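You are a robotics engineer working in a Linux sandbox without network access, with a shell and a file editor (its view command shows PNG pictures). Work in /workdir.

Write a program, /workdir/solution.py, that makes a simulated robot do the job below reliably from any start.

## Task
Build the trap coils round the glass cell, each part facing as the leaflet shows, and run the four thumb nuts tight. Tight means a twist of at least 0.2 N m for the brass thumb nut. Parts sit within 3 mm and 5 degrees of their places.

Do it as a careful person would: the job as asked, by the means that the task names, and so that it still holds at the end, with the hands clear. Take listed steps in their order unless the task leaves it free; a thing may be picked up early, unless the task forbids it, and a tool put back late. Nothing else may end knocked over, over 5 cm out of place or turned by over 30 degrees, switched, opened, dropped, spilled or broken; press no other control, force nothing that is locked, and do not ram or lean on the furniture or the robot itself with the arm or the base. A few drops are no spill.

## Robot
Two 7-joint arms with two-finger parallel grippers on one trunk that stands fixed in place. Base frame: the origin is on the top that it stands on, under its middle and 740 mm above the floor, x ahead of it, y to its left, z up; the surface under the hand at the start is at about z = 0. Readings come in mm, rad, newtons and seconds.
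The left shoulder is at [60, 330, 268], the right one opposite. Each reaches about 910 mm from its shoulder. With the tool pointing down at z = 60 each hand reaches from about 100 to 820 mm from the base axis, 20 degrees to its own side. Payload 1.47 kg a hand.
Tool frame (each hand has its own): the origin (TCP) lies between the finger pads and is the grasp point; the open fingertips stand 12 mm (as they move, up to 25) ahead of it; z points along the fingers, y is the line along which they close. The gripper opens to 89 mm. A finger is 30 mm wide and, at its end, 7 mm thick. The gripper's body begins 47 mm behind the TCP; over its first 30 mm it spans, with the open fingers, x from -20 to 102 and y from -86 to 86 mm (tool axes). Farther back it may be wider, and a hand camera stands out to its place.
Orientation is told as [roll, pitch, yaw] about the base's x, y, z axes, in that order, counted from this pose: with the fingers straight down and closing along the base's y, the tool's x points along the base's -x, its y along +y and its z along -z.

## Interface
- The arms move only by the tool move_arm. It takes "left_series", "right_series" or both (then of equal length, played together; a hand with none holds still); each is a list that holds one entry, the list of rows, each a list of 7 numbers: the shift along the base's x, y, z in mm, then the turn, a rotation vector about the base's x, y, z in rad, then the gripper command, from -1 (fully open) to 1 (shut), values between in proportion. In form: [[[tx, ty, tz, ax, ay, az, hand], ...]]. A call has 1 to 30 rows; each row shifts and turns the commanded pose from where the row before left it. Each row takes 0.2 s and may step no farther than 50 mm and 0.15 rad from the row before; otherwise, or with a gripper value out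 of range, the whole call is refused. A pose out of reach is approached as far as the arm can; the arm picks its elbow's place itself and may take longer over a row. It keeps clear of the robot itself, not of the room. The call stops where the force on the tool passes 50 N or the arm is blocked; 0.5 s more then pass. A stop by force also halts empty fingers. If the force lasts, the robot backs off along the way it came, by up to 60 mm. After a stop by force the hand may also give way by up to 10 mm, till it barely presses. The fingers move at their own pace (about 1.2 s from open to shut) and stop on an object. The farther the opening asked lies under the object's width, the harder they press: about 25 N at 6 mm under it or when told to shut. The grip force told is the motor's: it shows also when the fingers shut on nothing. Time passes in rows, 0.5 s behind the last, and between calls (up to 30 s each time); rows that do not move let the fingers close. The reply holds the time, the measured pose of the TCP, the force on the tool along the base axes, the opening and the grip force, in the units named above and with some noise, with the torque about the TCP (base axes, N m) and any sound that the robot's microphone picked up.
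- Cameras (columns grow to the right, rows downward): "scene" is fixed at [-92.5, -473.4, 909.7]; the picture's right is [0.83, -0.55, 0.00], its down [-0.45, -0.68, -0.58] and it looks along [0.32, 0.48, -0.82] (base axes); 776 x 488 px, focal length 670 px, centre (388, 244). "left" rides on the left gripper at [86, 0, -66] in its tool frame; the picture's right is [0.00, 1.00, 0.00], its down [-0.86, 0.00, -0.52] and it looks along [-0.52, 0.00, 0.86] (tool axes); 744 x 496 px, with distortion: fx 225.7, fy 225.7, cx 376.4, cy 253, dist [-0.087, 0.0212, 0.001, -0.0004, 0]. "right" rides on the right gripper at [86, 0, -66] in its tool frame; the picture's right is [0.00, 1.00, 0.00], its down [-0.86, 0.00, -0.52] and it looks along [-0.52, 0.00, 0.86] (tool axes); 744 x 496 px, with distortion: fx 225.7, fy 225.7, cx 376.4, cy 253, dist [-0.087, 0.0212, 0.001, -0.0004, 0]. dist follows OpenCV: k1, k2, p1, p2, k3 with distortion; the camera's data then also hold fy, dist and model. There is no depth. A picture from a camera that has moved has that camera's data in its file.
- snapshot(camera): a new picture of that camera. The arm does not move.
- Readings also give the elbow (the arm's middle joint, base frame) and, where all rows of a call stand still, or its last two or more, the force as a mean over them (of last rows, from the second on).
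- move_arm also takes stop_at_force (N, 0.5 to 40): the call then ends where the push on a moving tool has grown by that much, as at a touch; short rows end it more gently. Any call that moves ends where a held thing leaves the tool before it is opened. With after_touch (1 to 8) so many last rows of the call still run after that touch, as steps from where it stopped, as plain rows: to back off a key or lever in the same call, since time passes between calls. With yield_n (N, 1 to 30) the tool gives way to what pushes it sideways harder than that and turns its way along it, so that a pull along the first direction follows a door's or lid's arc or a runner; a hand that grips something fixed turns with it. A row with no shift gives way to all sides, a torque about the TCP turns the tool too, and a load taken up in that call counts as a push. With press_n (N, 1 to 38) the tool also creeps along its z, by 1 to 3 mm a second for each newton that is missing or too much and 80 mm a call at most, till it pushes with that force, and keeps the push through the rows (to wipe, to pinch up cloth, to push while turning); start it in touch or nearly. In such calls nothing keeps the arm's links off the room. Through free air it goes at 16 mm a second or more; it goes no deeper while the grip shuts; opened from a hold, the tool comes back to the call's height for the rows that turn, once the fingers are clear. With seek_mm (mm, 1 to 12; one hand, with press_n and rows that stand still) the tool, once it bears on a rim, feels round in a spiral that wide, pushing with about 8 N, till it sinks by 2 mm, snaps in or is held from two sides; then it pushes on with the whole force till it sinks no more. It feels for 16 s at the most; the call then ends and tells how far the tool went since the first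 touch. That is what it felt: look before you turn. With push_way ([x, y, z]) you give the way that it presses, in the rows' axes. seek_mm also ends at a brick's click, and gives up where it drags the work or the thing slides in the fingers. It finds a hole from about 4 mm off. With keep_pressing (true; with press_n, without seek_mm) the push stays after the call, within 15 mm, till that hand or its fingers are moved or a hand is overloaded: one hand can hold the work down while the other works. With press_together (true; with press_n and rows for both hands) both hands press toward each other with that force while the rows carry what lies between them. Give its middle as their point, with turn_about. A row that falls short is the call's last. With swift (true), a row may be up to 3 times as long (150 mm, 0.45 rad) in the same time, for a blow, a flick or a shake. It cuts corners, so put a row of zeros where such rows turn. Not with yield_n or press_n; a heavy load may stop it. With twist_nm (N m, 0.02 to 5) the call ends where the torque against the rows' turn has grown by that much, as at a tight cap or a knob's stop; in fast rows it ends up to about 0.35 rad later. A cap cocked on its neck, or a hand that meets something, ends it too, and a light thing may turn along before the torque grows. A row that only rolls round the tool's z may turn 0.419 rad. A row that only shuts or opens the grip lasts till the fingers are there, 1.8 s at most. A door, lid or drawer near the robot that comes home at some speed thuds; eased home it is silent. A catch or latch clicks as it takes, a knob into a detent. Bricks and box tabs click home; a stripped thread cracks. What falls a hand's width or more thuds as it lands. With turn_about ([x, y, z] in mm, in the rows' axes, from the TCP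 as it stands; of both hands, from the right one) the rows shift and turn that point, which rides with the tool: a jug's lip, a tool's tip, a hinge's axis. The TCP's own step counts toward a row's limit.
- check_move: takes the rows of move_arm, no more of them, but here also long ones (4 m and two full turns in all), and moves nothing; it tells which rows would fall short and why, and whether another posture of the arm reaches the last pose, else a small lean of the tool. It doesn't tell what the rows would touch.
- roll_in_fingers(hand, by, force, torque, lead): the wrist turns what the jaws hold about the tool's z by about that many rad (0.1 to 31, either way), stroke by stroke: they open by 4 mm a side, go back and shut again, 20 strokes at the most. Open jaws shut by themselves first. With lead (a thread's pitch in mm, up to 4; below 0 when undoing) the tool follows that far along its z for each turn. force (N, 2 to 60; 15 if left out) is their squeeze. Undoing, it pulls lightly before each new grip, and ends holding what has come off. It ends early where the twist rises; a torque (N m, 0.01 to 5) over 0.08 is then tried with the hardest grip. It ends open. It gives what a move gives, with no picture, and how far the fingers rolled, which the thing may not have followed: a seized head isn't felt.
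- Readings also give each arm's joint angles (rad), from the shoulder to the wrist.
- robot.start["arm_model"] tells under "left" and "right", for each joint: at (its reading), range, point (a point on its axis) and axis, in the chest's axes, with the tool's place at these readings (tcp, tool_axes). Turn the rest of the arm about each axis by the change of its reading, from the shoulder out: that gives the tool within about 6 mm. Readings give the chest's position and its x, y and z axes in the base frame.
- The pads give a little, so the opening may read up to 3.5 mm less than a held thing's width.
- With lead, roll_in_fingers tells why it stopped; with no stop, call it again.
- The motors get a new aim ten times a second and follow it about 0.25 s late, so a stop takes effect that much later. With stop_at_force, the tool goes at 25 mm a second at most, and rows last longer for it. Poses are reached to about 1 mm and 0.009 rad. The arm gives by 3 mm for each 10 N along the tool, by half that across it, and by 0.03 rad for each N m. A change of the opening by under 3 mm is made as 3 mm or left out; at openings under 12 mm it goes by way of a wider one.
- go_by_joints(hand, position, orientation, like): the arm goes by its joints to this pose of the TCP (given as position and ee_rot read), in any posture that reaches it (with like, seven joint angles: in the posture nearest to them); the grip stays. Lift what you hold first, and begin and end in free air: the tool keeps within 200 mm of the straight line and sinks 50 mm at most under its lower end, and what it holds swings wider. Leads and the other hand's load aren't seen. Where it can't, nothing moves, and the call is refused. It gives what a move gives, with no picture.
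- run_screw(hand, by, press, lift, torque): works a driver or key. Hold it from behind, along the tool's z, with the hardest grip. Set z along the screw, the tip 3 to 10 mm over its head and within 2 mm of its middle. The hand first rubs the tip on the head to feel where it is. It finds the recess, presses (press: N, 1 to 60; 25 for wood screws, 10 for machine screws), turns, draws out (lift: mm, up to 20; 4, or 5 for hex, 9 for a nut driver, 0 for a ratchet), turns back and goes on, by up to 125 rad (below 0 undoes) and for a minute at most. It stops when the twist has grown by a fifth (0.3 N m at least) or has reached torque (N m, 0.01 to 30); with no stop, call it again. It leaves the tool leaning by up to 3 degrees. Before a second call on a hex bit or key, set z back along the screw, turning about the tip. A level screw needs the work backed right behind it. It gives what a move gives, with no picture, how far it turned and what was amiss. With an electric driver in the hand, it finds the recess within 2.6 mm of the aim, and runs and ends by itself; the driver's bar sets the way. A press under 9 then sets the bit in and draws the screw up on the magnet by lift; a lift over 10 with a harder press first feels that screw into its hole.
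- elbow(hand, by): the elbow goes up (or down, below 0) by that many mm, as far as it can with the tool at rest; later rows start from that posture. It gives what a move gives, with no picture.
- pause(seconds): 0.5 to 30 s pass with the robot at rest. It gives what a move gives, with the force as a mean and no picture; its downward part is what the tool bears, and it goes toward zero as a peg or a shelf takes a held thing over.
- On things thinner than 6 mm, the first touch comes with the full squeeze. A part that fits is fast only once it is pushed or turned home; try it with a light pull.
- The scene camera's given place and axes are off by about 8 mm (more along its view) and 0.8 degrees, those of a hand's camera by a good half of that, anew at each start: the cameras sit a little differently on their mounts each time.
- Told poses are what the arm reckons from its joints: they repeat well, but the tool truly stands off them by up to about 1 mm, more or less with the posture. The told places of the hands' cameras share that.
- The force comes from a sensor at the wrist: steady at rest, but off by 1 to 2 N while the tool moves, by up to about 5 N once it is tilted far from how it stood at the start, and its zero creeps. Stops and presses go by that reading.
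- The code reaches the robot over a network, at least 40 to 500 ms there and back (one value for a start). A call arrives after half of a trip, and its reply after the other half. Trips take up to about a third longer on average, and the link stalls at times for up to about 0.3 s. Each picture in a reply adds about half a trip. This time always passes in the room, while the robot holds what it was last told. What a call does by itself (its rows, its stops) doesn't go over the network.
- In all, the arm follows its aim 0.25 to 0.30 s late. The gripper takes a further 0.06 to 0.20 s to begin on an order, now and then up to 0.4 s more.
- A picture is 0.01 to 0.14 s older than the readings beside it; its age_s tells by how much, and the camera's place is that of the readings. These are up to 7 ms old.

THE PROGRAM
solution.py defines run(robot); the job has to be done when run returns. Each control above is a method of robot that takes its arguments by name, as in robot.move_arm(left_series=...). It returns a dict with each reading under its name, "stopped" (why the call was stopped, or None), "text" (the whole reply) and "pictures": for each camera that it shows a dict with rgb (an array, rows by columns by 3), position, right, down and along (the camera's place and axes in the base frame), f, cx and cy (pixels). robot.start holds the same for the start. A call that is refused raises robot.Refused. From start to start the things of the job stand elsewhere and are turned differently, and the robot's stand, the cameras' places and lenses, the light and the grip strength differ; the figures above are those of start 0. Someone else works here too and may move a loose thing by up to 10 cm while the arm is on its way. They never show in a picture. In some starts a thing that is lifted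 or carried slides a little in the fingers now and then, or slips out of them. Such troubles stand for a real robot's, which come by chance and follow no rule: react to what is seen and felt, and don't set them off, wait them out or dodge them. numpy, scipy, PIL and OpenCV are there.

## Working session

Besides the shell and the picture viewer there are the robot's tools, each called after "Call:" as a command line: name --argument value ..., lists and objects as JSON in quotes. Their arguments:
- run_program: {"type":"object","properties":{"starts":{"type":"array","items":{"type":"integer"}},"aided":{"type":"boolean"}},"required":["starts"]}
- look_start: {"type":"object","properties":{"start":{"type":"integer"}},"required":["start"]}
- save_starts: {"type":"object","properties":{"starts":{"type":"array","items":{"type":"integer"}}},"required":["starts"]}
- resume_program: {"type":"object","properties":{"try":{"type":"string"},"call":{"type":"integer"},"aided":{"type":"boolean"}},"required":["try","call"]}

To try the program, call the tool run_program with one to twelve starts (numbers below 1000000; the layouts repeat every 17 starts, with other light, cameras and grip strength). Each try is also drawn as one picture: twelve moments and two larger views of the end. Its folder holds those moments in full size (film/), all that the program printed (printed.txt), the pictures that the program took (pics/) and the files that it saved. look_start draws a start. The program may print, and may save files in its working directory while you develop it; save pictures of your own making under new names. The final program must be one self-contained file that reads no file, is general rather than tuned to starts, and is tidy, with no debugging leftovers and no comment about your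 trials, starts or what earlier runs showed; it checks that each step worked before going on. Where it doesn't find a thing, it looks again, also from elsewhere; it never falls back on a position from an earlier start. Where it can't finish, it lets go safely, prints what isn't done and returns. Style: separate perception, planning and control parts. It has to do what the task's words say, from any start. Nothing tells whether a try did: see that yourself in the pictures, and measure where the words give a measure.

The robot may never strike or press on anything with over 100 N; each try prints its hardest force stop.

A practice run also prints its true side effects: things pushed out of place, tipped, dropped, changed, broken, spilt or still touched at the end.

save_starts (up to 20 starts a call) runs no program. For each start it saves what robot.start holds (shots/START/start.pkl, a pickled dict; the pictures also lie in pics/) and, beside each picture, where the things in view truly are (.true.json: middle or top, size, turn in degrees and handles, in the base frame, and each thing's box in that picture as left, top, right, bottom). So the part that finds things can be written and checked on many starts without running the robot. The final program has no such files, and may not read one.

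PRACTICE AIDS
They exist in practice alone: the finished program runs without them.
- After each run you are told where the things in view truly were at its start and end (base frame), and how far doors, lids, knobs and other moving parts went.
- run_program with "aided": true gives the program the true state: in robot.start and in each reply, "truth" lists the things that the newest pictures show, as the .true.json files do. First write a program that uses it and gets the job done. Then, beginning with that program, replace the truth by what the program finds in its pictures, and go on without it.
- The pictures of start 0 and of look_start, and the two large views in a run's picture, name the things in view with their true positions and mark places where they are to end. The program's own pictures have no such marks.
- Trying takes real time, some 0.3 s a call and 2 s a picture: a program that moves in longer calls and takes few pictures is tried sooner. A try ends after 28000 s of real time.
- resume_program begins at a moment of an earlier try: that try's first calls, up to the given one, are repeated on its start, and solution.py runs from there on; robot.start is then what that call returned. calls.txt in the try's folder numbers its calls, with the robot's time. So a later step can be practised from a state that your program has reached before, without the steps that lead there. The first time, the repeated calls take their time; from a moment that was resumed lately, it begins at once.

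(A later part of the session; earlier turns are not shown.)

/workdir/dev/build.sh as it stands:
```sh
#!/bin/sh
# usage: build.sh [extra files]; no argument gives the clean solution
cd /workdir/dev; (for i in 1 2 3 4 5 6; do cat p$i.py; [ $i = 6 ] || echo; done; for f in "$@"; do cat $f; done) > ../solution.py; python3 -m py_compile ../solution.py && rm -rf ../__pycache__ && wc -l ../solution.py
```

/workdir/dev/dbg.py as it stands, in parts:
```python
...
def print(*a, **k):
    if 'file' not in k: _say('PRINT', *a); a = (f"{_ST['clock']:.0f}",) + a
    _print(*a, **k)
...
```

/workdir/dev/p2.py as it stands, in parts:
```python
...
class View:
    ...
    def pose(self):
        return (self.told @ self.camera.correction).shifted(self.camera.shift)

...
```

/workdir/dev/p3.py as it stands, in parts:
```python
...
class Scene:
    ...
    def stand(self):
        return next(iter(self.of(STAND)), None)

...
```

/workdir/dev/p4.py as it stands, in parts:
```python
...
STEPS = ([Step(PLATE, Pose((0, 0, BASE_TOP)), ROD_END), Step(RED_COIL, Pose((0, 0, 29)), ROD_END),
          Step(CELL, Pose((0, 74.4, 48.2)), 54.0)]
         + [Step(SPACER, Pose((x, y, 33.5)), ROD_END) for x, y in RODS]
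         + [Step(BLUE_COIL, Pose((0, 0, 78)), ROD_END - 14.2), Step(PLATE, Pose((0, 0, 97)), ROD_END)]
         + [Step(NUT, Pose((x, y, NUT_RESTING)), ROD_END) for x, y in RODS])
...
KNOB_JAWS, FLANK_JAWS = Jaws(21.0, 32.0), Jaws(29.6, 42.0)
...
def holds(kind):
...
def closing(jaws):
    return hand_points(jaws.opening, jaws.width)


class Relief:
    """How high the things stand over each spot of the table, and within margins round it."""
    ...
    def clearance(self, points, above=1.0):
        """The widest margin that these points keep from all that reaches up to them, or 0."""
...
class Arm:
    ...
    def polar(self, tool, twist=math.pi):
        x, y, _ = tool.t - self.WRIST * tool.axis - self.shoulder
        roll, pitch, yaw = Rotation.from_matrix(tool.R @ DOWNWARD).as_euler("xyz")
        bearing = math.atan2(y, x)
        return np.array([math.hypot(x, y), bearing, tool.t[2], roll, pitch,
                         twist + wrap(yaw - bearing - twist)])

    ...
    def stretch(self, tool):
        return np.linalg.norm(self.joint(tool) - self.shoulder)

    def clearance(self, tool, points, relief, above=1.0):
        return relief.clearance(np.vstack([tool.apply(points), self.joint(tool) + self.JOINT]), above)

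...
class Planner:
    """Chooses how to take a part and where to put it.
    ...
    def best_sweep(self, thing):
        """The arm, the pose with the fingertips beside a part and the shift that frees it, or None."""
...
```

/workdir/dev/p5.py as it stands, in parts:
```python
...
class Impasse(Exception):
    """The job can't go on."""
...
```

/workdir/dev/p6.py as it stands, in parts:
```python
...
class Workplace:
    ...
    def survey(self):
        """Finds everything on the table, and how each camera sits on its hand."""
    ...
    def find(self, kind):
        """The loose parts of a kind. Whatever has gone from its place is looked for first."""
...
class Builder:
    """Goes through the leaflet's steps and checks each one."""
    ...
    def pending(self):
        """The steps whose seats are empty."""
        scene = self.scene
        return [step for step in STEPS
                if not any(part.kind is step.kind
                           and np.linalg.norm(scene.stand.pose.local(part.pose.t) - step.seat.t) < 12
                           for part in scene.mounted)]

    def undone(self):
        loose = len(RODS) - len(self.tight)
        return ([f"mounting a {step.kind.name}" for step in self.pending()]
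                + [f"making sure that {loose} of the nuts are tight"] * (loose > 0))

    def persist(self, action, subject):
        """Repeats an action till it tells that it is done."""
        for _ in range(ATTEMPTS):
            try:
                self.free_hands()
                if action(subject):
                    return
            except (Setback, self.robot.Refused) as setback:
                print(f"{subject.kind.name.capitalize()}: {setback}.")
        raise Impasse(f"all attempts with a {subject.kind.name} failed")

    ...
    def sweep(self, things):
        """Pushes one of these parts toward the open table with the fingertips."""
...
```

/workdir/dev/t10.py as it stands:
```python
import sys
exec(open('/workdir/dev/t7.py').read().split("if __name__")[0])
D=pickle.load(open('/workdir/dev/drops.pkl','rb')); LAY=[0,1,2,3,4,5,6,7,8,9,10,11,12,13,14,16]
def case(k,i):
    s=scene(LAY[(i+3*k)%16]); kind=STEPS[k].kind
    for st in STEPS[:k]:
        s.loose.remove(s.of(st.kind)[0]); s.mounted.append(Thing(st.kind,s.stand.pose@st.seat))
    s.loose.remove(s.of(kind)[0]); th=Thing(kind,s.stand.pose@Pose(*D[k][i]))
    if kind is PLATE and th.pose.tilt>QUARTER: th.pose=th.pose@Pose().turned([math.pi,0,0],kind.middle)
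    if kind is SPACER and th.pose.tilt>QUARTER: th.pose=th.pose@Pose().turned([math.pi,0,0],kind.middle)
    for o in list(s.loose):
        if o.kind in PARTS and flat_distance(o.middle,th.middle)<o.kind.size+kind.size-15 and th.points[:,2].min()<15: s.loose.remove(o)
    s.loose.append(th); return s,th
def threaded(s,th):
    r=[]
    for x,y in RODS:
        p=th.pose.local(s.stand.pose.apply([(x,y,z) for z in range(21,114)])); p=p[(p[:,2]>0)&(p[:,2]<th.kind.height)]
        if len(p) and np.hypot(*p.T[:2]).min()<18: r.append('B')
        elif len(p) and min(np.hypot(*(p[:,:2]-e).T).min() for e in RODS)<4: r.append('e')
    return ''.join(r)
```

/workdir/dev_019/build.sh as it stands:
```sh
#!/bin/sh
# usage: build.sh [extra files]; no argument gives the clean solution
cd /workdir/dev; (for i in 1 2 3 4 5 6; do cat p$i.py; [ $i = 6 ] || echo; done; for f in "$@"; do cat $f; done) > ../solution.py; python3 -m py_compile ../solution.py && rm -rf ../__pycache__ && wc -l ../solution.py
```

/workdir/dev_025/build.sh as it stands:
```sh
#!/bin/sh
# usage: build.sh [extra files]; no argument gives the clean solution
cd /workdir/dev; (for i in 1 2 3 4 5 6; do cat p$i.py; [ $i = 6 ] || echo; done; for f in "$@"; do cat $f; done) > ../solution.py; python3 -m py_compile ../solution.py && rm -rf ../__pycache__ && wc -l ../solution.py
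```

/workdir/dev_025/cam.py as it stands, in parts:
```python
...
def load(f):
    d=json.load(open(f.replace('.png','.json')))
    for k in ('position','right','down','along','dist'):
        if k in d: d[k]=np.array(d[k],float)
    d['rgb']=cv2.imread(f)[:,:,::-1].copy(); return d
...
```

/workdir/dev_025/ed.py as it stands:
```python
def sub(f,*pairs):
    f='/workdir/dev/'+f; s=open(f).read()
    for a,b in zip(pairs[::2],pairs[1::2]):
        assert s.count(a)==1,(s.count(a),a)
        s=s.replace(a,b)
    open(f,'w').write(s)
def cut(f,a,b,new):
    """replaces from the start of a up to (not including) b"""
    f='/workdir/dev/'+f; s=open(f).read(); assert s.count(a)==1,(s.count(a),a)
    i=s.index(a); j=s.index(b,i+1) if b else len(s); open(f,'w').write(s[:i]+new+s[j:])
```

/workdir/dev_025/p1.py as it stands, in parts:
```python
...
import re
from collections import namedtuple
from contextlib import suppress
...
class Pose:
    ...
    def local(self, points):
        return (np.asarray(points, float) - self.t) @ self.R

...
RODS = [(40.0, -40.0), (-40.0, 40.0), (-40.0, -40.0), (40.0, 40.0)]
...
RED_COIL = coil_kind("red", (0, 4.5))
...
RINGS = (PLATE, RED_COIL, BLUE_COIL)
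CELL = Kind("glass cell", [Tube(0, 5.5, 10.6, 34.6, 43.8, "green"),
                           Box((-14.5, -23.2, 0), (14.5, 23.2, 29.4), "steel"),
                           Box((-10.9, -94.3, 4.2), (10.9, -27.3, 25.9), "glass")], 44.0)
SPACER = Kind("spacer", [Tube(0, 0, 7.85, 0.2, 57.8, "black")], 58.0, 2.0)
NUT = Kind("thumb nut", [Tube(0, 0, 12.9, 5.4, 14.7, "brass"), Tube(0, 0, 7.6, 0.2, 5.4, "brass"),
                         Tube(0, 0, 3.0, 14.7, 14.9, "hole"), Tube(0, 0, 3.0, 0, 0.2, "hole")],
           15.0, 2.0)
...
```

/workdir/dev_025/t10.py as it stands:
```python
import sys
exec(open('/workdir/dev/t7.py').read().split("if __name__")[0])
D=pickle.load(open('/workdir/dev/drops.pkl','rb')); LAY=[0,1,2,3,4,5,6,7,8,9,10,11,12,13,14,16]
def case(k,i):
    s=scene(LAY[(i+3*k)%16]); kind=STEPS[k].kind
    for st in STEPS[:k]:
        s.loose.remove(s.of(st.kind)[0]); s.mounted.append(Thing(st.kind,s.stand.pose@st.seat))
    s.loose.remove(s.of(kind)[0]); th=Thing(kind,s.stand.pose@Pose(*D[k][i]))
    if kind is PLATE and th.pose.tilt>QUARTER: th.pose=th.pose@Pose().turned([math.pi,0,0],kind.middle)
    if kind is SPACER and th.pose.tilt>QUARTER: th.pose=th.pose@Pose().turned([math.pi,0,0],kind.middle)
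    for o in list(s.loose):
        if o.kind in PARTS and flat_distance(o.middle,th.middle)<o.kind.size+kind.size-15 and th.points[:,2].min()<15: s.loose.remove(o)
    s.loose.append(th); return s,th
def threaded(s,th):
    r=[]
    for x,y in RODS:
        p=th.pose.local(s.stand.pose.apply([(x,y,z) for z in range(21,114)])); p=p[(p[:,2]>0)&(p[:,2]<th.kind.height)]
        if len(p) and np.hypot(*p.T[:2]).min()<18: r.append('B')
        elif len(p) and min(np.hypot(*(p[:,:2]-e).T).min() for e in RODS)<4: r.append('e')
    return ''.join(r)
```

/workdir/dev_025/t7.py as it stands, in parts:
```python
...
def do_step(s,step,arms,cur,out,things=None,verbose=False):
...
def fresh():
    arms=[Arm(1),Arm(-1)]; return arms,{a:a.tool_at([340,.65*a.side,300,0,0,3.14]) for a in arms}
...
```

```bash
cd /workdir && cat > dev/t12.py <<'E'
exec(open('/workdir/dev/t10.py').read())
for k in map(int,sys.argv[1].split(',')):
    N=int(sys.argv[2]); t0=time.time(); bad=0
    for i in range(N):
        s,th=case(k,i); out=[]; arms,cur=fresh(); d=f"#{i} t{math.degrees(th.pose.tilt):.0f} S{s.stand.pose.local(th.middle)}{threaded(s,th) if th.kind in RINGS else ''}"
        if not do_step(s,STEPS[k],arms,cur,out,[th]):
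            s,th=case(k,i); arms,cur=fresh(); t1=time.time(); w=Planner(arms,s,th.kind).best_sweep(th); bad+=1
            print('  ',th.kind.name,d,len(out),'sweep',w and (w[0].side,s.stand.pose.local(w[1].t),round(180-math.degrees(w[1].tilt)),w[2]@s.stand.pose.R),f'{time.time()-t1:.1f}s',flush=True)
    print(k,STEPS[k].kind.name,bad,'of',N,f'{time.time()-t0:.0f}s',flush=True)
E
(python3 dev/t12.py 2,5 30 > /tmp/o1.txt 2>&1 &); python3 dev/t12.py 11,7 30 > /tmp/o2.txt 2>&1; sleep 45; cat /tmp/o1.txt /tmp/o2.txt
```

```text
   glass cell #0 t137 S[93. 25. 22.] 1 sweep None 0.2s
   glass cell #5 t111 S[-43.  69.  49.] 1 sweep (1, array([  8.,   1., 123.]), 0, array([-31., 106.,   0.])) 0.2s
   glass cell #7 t90 S[-132.   -2.   14.] 1 sweep None 0.2s
   glass cell #12 t169 S[ 41. 191.  22.] 1 sweep None 0.2s
   glass cell #13 t136 S[-17.  56.  66.] 1 sweep None 0.1s
   glass cell #14 t180 S[  1. -10.  55.] 1 sweep None 0.1s
   glass cell #22 t126 S[43. 67. 47.] 1 sweep (-1, array([  6., -18., 124.]), 0, array([  5., 110.,   0.])) 0.1s
   glass cell #24 t90 S[-159.   13.   14.] 1 sweep None 0.2s
   glass cell #29 t90 S[ 74. 196.  14.] 1 sweep None 0.1s
2 glass cell 9 of 30 19s
Traceback (most recent call last):
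  File "/workdir/dev/t12.py", line 5, in <module>
    s,th=case(k,i); out=[]; arms,cur=fresh(); d=f"#{i} t{math.degrees(th.pose.tilt):.0f} S{s.stand.pose.local(th.middle)}{threaded(s,th) if th.kind in RINGS else ''}"
         ~~~~^^^^^
  File "<string>", line 8, in case
KeyError: 5
Traceback (most recent call last):
  File "/workdir/dev/t12.py", line 5, in <module>
    s,th=case(k,i); out=[]; arms,cur=fresh(); d=f"#{i} t{math.degrees(th.pose.tilt):.0f} S{s.stand.pose.local(th.middle)}{threaded(s,th) if th.kind in RINGS else ''}"
         ~~~~^^^^^
  File "<string>", line 8, in case
KeyError: 11
```

```bash
cd /workdir && python3 -c "
import pickle; D=pickle.load(open('dev/drops.pkl','rb')); print({k:len(v) for k,v in D.items()})"; cat > /tmp/a.py <<'E'
exec(open('/workdir/dev/t10.py').read())
print([ (h.jaws.width) for h in holds(CELL)].count(29.6))
for i in (7,24,29,0,12):
    s,th=case(2,i); arms,cur=fresh()
    print(i,th.middle,[(o.kind.name,(o.middle-th.middle)[:2]) for o in s.loose if o is not th and np.hypot(*(o.points-th.middle).T[:2]).min()<120], 'table',s.table)
    rel=Relief(s,without=th)
    for h in holds(CELL):
        if h.jaws==FLANK_JAWS and (th.pose@h.tool).tilt>2:
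            t=th.pose@h.tool; print('   ',round(180-math.degrees(t.tilt)),[(round(a.stretch(t)),a.clearance(t,closing(h.jaws),rel),round(a.polar(t)[5],1)) for a in arms],end=';')
    print()
E
python3 /tmp/a.py | cut -c1-700
```

```text
{0: 60, 1: 60, 2: 60, 4: 60, 7: 60, 8: 60, 10: 60}
26
7 [546.  81.  14.] [('leaflet', array([-21.,   9.])), ('stand', array([-128.,   30.]))] table Region(near=np.float64(-70.0), far=np.float64(730.0), right=np.float64(-522.0), left=np.float64(706.0))
    30 [(471, 0, np.float64(4.5)), (707, 0, np.float64(3.5))];    15 [(462, 0, np.float64(4.6)), (642, 0, np.float64(3.6))];    0 [(461, 0, np.float64(4.8)), (577, 0, np.float64(3.6))];    0 [(462, 0, np.float64(4.8)), (577, 0, np.float64(3.6))];    15 [(469, 0, np.float64(4.9)), (519, 0, np.float64(3.7))];    15 [(470, 0, np.float64(4.9)), (518, 0, np.float64(3.7))];    15 [(469, 0, np.float64(1.8)), (519, 0, np.float64(0.5))];    15 [(470, 0, np.float64(1.8)), (518, 0, np.float64(0.5))];    0 [(461, 0, np.float64(1.6)), (577, 0, np.float64(0.5))];    0 [(462, 0, np.float64(1.6)), (577, 0, np.float64(0.5))];    15 [(462, 0, np.float64(1.5)), (642, 0, np.float64(0.4))];    30 [(471, 0, np.fl
24 [505. -80.  14.] [('leaflet', array([ -1., -12.])), ('stand', array([-159.,    9.]))] table Region(near=np.float64(-74.0), far=np.float64(726.0), right=np.float64(-722.0), left=np.float64(550.0))
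    30 [(392, 0, np.float64(0.3)), (386, 0, np.float64(4.9))];    30 [(390, 0, np.float64(0.3)), (385, 0, np.float64(4.9))];    15 [(441, 0, np.float64(0.2)), (403, 0, np.float64(5.1))];    0 [(506, 0, np.float64(0.2)), (431, 0, np.float64(5.2))];    0 [(506, 0, np.float64(0.2)), (431, 0, np.float64(5.2))];    15 [(576, 0, np.float64(0.2)), (466, 0, np.float64(5.3))];    15 [(577, 0, np.float64(0.2)), (467, 0, np.float64(5.3))];    15 [(576, 0, np.float64(3.3)), (466, 0, np.float64(2.2))];    15 [(577, 0, np.float64(3.3)), (467, 0, np.float64(2.2))];    0 [(506, 0, np.float64(3.4)), (431, 0, np.float64(2.1))];    0 [(506, 0, np.float64(3.4)), (431, 0, np.float64(2.1))];    15 [(441, 0, np.fl
29 [ 526. -345.   14.] [('leaflet', array([ -2., 136.])), ('stand', array([-167.,  126.]))] table Region(near=np.float64(-66.0), far=np.float64(734.0), right=np.float64(-830.0), left=np.float64(398.0))
    30 [(856, 0, np.float64(3.9)), (554, 0, np.float64(3.1))];    30 [(858, 0, np.float64(3.9)), (556, 0, np.float64(3.1))];    15 [(810, 0, np.float64(4.0)), (485, 0, np.float64(3.1))];    0 [(764, 0, np.float64(4.0)), (413, 0, np.float64(3.1))];    0 [(764, 0, np.float64(4.0)), (413, 0, np.float64(3.1))];    15 [(724, 0, np.float64(4.1)), (347, 0, np.float64(3.1))];    15 [(724, 0, np.float64(4.1)), (346, 0, np.float64(3.1))];    15 [(724, 0, np.float64(1.0)), (347, 0, np.float64(6.3))];    15 [(724, 0, np.float64(1.0)), (346, 0, np.float64(6.3))];    0 [(764, 0, np.float64(0.9)), (413, 0, np.float64(6.3))];    0 [(764, 0, np.float64(0.9)), (413, 0, np.float64(6.3))];    15 [(810, 0, np.fl
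0 [346.  21.  22.] [('stand', array([-32.,  91.]))] table Region(near=np.float64(-78.0), far=np.float64(722.0), right=np.float64(-518.0), left=np.float64(698.0))
    59 [(443, 0, np.float64(1.0)), (242, 0, np.float64(5.0))];    59 [(445, 0, np.float64(1.0)), (238, 0, np.float64(5.0))];    52 [(477, 0, np.float64(1.1)), (223, 0, np.float64(5.4))];    48 [(505, 0, np.float64(1.2)), (245, 0, np.float64(5.8))];    48 [(507, 8, np.float64(1.2)), (242, 8, np.float64(5.8))];    47 [(532, 4, np.float64(1.3)), (294, 4, np.float64(6.1))];    47 [(535, 4, np.float64(1.3)), (293, 4, np.float64(6.1))];    47 [(532, 4, np.float64(4.4)), (294, 4, np.float64(2.9))];    47 [(535, 4, np.float64(4.4)), (293, 4, np.float64(2.9))];    48 [(505, 0, np.float64(4.3)), (245, 0, np.float64(2.7))];    48 [(507, 8, np.float64(4.3)), (242, 8, np.float64(2.7))];    52 [(477, 0, n
12 [470.  -7.  22.] [('leaflet', array([13., 46.])), ('stand', array([-194.,   23.]))] table Region(near=np.float64(-74.0), far=np.float64(726.0), right=np.float64(-634.0), left=np.float64(598.0))
```

```bash
cd /workdir && (python3 dev/t12.py 4 50 > /tmp/o1.txt 2>&1 &); python3 dev/t12.py 10 50 > /tmp/o2.txt 2>&1; sleep 20; cat /tmp/o1.txt /tmp/o2.txt
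```

```text
   spacer #16 t90 S[-149.    8.    8.] 1 sweep None 0.2s
   spacer #18 t90 S[-170.   91.    8.] 1 sweep None 0.2s
   spacer #21 t90 S[-21.  -9.  56.] 1 sweep None 0.1s
   spacer #23 t58 S[-32.  57.  43.] 1 sweep None 0.1s
   spacer #24 t90 S[-56.   3.  35.] 1 sweep None 0.2s
   spacer #38 t90 S[-92.  68.   8.] 1 sweep (-1, array([-89., 118.,  27.]), 0, array([ -10., -110.,    0.])) 0.2s
   spacer #45 t80 S[-58. -24.  34.] 1 sweep (1, array([-81.,  27.,  47.]), 29, array([  -5., -110.,    0.])) 0.2s
   spacer #48 t48 S[-49.  30.  46.] 1 sweep None 0.2s
4 spacer 8 of 50 109s
   thumb nut #12 t90 S[-185.  461.   13.] 1 sweep None 0.1s
   thumb nut #13 t90 S[-614.  374.   13.] 1 sweep None 0.1s
   thumb nut #15 t46 S[-48.  66.  32.] 1 sweep None 0.2s
   thumb nut #16 t90 S[-1340.    67.    13.] 1 sweep None 0.1s
   thumb nut #17 t90 S[-965.  820.   13.] 1 sweep None 0.1s
   thumb nut #24 t90 S[-752.  312.   13.] 1 sweep None 0.1s
   thumb nut #25 t45 S[-84.  37.  11.] 1 sweep None 0.2s
   thumb nut #27 t104 S[21. 51. 90.] 1 sweep None 0.1s
   thumb nut #33 t45 S[-90.  93.  11.] 1 sweep None 0.2s
   thumb nut #37 t45 S[-87. 208.  11.] 1 sweep None 0.1s
   thumb nut #38 t90 S[201. 550.  13.] 1 sweep None 0.1s
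   thumb nut #41 t90 S[-17. 117.  13.] 1 sweep None 0.2s
   thumb nut #47 t90 S[-342.  216.   13.] 1 sweep None 0.1s
   thumb nut #49 t90 S[-42. 276.  13.] 1 sweep None 0.2s
10 thumb nut 14 of 50 236s
```

```bash
cd /workdir && cat > dev/x2.py <<'E'

def _build(self):
    self.place.survey()
    for kind in (NUT, SPACER, RED_COIL):
        things = sorted(self.place.find(kind), key=lambda t: -t.pose.tilt)
        before = things[0].middle
        try: self.sweep(things[:1])
        except Setback as e: print(e)
        print(kind.name, before, [(t.middle, round(t.pose.tilt, 2)) for t in self.place.find(kind)])
    raise Impasse('test')
Builder.build = _build
E
sh dev/build.sh dbg.py x2.py
```

```text
2487 ../solution.py
```

Call:
run_program --starts '[2,13]' --aided true

```text
start 2: the program ran to its end; ended at 293 s after 113 calls; force stops 0; side effects: none; picture: runs/028_start2/film.png
truly, at the start (base frame, mm): coil stand middle [298.0, 18.0, 57.0], turned -85.0 degrees; copper cooling plate middle [241.0, 238.0, 4.0], turned -69.0 degrees; red coil middle [100.0, -133.0, 10.0], turned -40.0 degrees; glass vacuum cell middle [358.0, 368.0, 22.0], turned -165.0 degrees; blue coil middle [288.0, -156.0, 10.0], turned 117.0 degrees; copper cooling plate middle [387.0, 177.0, 4.0], turned -83.0 degrees; black spacer middle [218.0, -307.0, 37.0], turned -38.0 degrees; black spacer middle [274.0, -423.0, 7.0], turned 173.0 degrees; black spacer middle [256.0, -427.0, 29.0], turned 40.0 degrees; black spacer middle [275.0, -300.0, 37.0], turned -129.0 degrees; brass thumb nut middle [602.0, -390.0, 8.0], turned -51.0 degrees; brass thumb nut middle [396.0, -244.0, 8.0], turned 141.0 degrees; brass thumb nut middle [430.0, -481.0, 8.0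], turned 179.0 degrees; brass thumb nut middle [496.0, -240.0, 8.0], turned 120.0 degrees; coil leaflet middle [577.0, 42.0, 133.0], turned -88.0 degrees; peg board middle [247.0, -325.0, 12.0], turned -100.0 degrees
truly, at the end (base frame, mm): coil stand middle [298.0, 18.0, 57.0], turned -85.0 degrees; copper cooling plate middle [241.0, 238.0, 4.0], turned -69.0 degrees; red coil middle [54.0, -137.0, 10.0], turned -34.0 degrees; glass vacuum cell middle [358.0, 368.0, 22.0], turned -165.0 degrees; blue coil middle [288.0, -156.0, 10.0], turned 117.0 degrees; copper cooling plate middle [387.0, 177.0, 4.0], turned -83.0 degrees; black spacer middle [218.0, -307.0, 37.0], turned -38.0 degrees; black spacer middle [274.0, -423.0, 7.0], turned 173.0 degrees; black spacer middle [256.0, -427.0, 29.0], turned 40.0 degrees; black spacer middle [275.0, -300.0, 37.0], turned -129.0 degrees; brass thumb nut middle [602.0, -390.0, 8.0], turned -51.0 degrees; brass thumb nut middle [449.0, -337.0, 8.0], turned 134.0 degrees; brass thumb nut middle [430.0, -481.0, 8.0], turned 179.0 degrees; brass thumb nut middle [496.0, -240.0, 8.0], turned 120.0 degrees; peg board middle [247.0, -325.0, 12.0], turned -100.0 degrees
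198 thumb nut [ 394.79 -244.37    7.5 ] [(array([ 494.77, -239.49,    7.5 ]), 0.0), (array([ 429.47, -481.53,    7.5 ]), 0.0), (array([ 600.51, -390.1 ,    7.5 ]), 0.0), (array([ 447.57, -337.58,    7.5 ]), 0.0)]
198 there is no way to take it
221 spacer [ 273.18 -423.67    7.47] [(array([ 273.7 , -300.22,   36.8 ]), 0.0), (array([ 216.47, -307.34,   36.8 ]), 0.0), (array([ 255.41, -427.37,   28.8 ]), 0.0), (array([ 272.85, -423.88,    8.  ]), 1.58)]
280 red coil [  95.52 -130.49    9.5 ] [(array([  49.53, -134.89,    9.5 ]), 0.0)]
280 Not finished, since test. Not done: mounting a copper plate, mounting a red coil, mounting a glass cell, mounting a spacer, mounting a spacer, mounting a spacer, mounting a spacer, mounting a blue coil, mounting a copper plate, mounting a thumb nut, mounting a thumb nut, mounting a thumb nut, mounting a thumb nut, making sure that 4 of the nuts are tight.

start 13: the program ran to its end; ended at 340 s after 118 calls; force stops 0; side effects: none; picture: runs/028_start13/film.png
truly, at the start (base frame, mm): coil stand middle [413.0, 90.0, 57.0], turned 166.0 degrees; copper cooling plate middle [219.0, 198.0, 4.0], turned -20.0 degrees; red coil middle [275.0, -89.0, 10.0], turned -90.0 degrees; glass vacuum cell middle [393.0, 408.0, 22.0], turned 44.0 degrees; blue coil middle [419.0, -108.0, 10.0], turned -19.0 degrees; copper cooling plate middle [370.0, 279.0, 4.0], turned 173.0 degrees; black spacer middle [204.0, -252.0, 29.0], turned 29.0 degrees; black spacer middle [252.0, -313.0, 37.0], turned 24.0 degrees; black spacer middle [487.0, -293.0, 7.0], turned 85.0 degrees; black spacer middle [331.0, -239.0, 37.0], turned -27.0 degrees; brass thumb nut middle [187.0, 51.0, 8.0], turned 113.0 degrees; brass thumb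 nut middle [321.0, -277.0, 16.0], turned 99.0 degrees; brass thumb nut middle [270.0, -243.0, 16.0], turned -137.0 degrees; peg board middle [352.0, -281.0, 12.0], turned -89.0 degrees; coil leaflet middle [619.0, 90.0, 133.0], turned -90.0 degrees
truly, at the end (base frame, mm): coil stand middle [413.0, 90.0, 57.0], turned 166.0 degrees; copper cooling plate middle [219.0, 198.0, 4.0], turned -20.0 degrees; red coil middle [177.0, -125.0, 10.0], turned -74.0 degrees; glass vacuum cell middle [393.0, 408.0, 22.0], turned 44.0 degrees; blue coil middle [419.0, -108.0, 10.0], turned -19.0 degrees; copper cooling plate middle [370.0, 279.0, 4.0], turned 173.0 degrees; black spacer middle [204.0, -252.0, 29.0], turned 29.0 degrees; black spacer middle [252.0, -313.0, 37.0], turned 24.0 degrees; black spacer middle [487.0, -389.0, 7.0], turned 90.0 degrees; black spacer middle [331.0, -239.0, 37.0], turned -27.0 degrees; brass thumb nut middle [187.0, 51.0, 8.0], turned 113.0 degrees; brass thumb nut middle [87.0, -9.0, 8.0], turned -117.0 degrees; brass thumb nut middle [428.0, -275.0, 16.0], turned 105.0 degrees; brass thumb nut middle [270.0, -243.0, 16.0], turned -137.0 degrees; peg board middle [352.0, -281.0, 12.0], turned -89.0 degrees; splitter cube middle [239.0, -832.0, 45.0], turned -90.0 degrees
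213 thumb nut [ 320.11 -277.43   15.5 ] [(array([ 268.97, -243.94,   15.5 ]), 0.0), (array([86.85, -9.66,  7.5 ]), 0.0), (array([186.43,  50.06,   7.5 ]), 0.0), (array([ 427.64, -275.57,   15.5 ]), 0.0)]
262 spacer [ 485.26 -294.03    7.7 ] [(array([ 251.6, -314.4,   36.8]), 0.0), (array([ 202.9 , -252.67,   28.8 ]), 0.0), (array([ 329.69, -239.55,   36.8 ]), 0.0), (array([ 486.17, -389.58,    7.47]), 1.57)]
322 red coil [274.12 -85.8    9.5 ] [(array([ 175.36, -122.05,    9.5 ]), 0.0)]
322 Not finished, since test. Not done: mounting a copper plate, mounting a red coil, mounting a glass cell, mounting a spacer, mounting a spacer, mounting a spacer, mounting a spacer, mounting a blue coil, mounting a copper plate, mounting a thumb nut, mounting a thumb nut, mounting a thumb nut, mounting a thumb nut, making sure that 4 of the nuts are tight.
```

```bash
cd /workdir && cat > /tmp/e.py <<'E'
exec(open('/workdir/dev/ed.py').read())
cut('p6.py','    def undone(self):','    def persist(','''    def undone(self):
        counts = Counter(step.kind.name for step in self.pending())
        tasks = [f"mounting {count} {name}{'s' * (count > 1)}" for name, count in counts.items()]
        if len(self.tight) < len(RODS):
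            tasks.append(f"making sure that {len(RODS) - len(self.tight)} of the nuts are tight")
        return tasks or ["the last look at the stand"]

''')
sub('p1.py','from collections import namedtuple','from collections import Counter, namedtuple')
E
python3 /tmp/e.py && sh dev/build.sh dbg.py
```

```text
2478 ../solution.py
```

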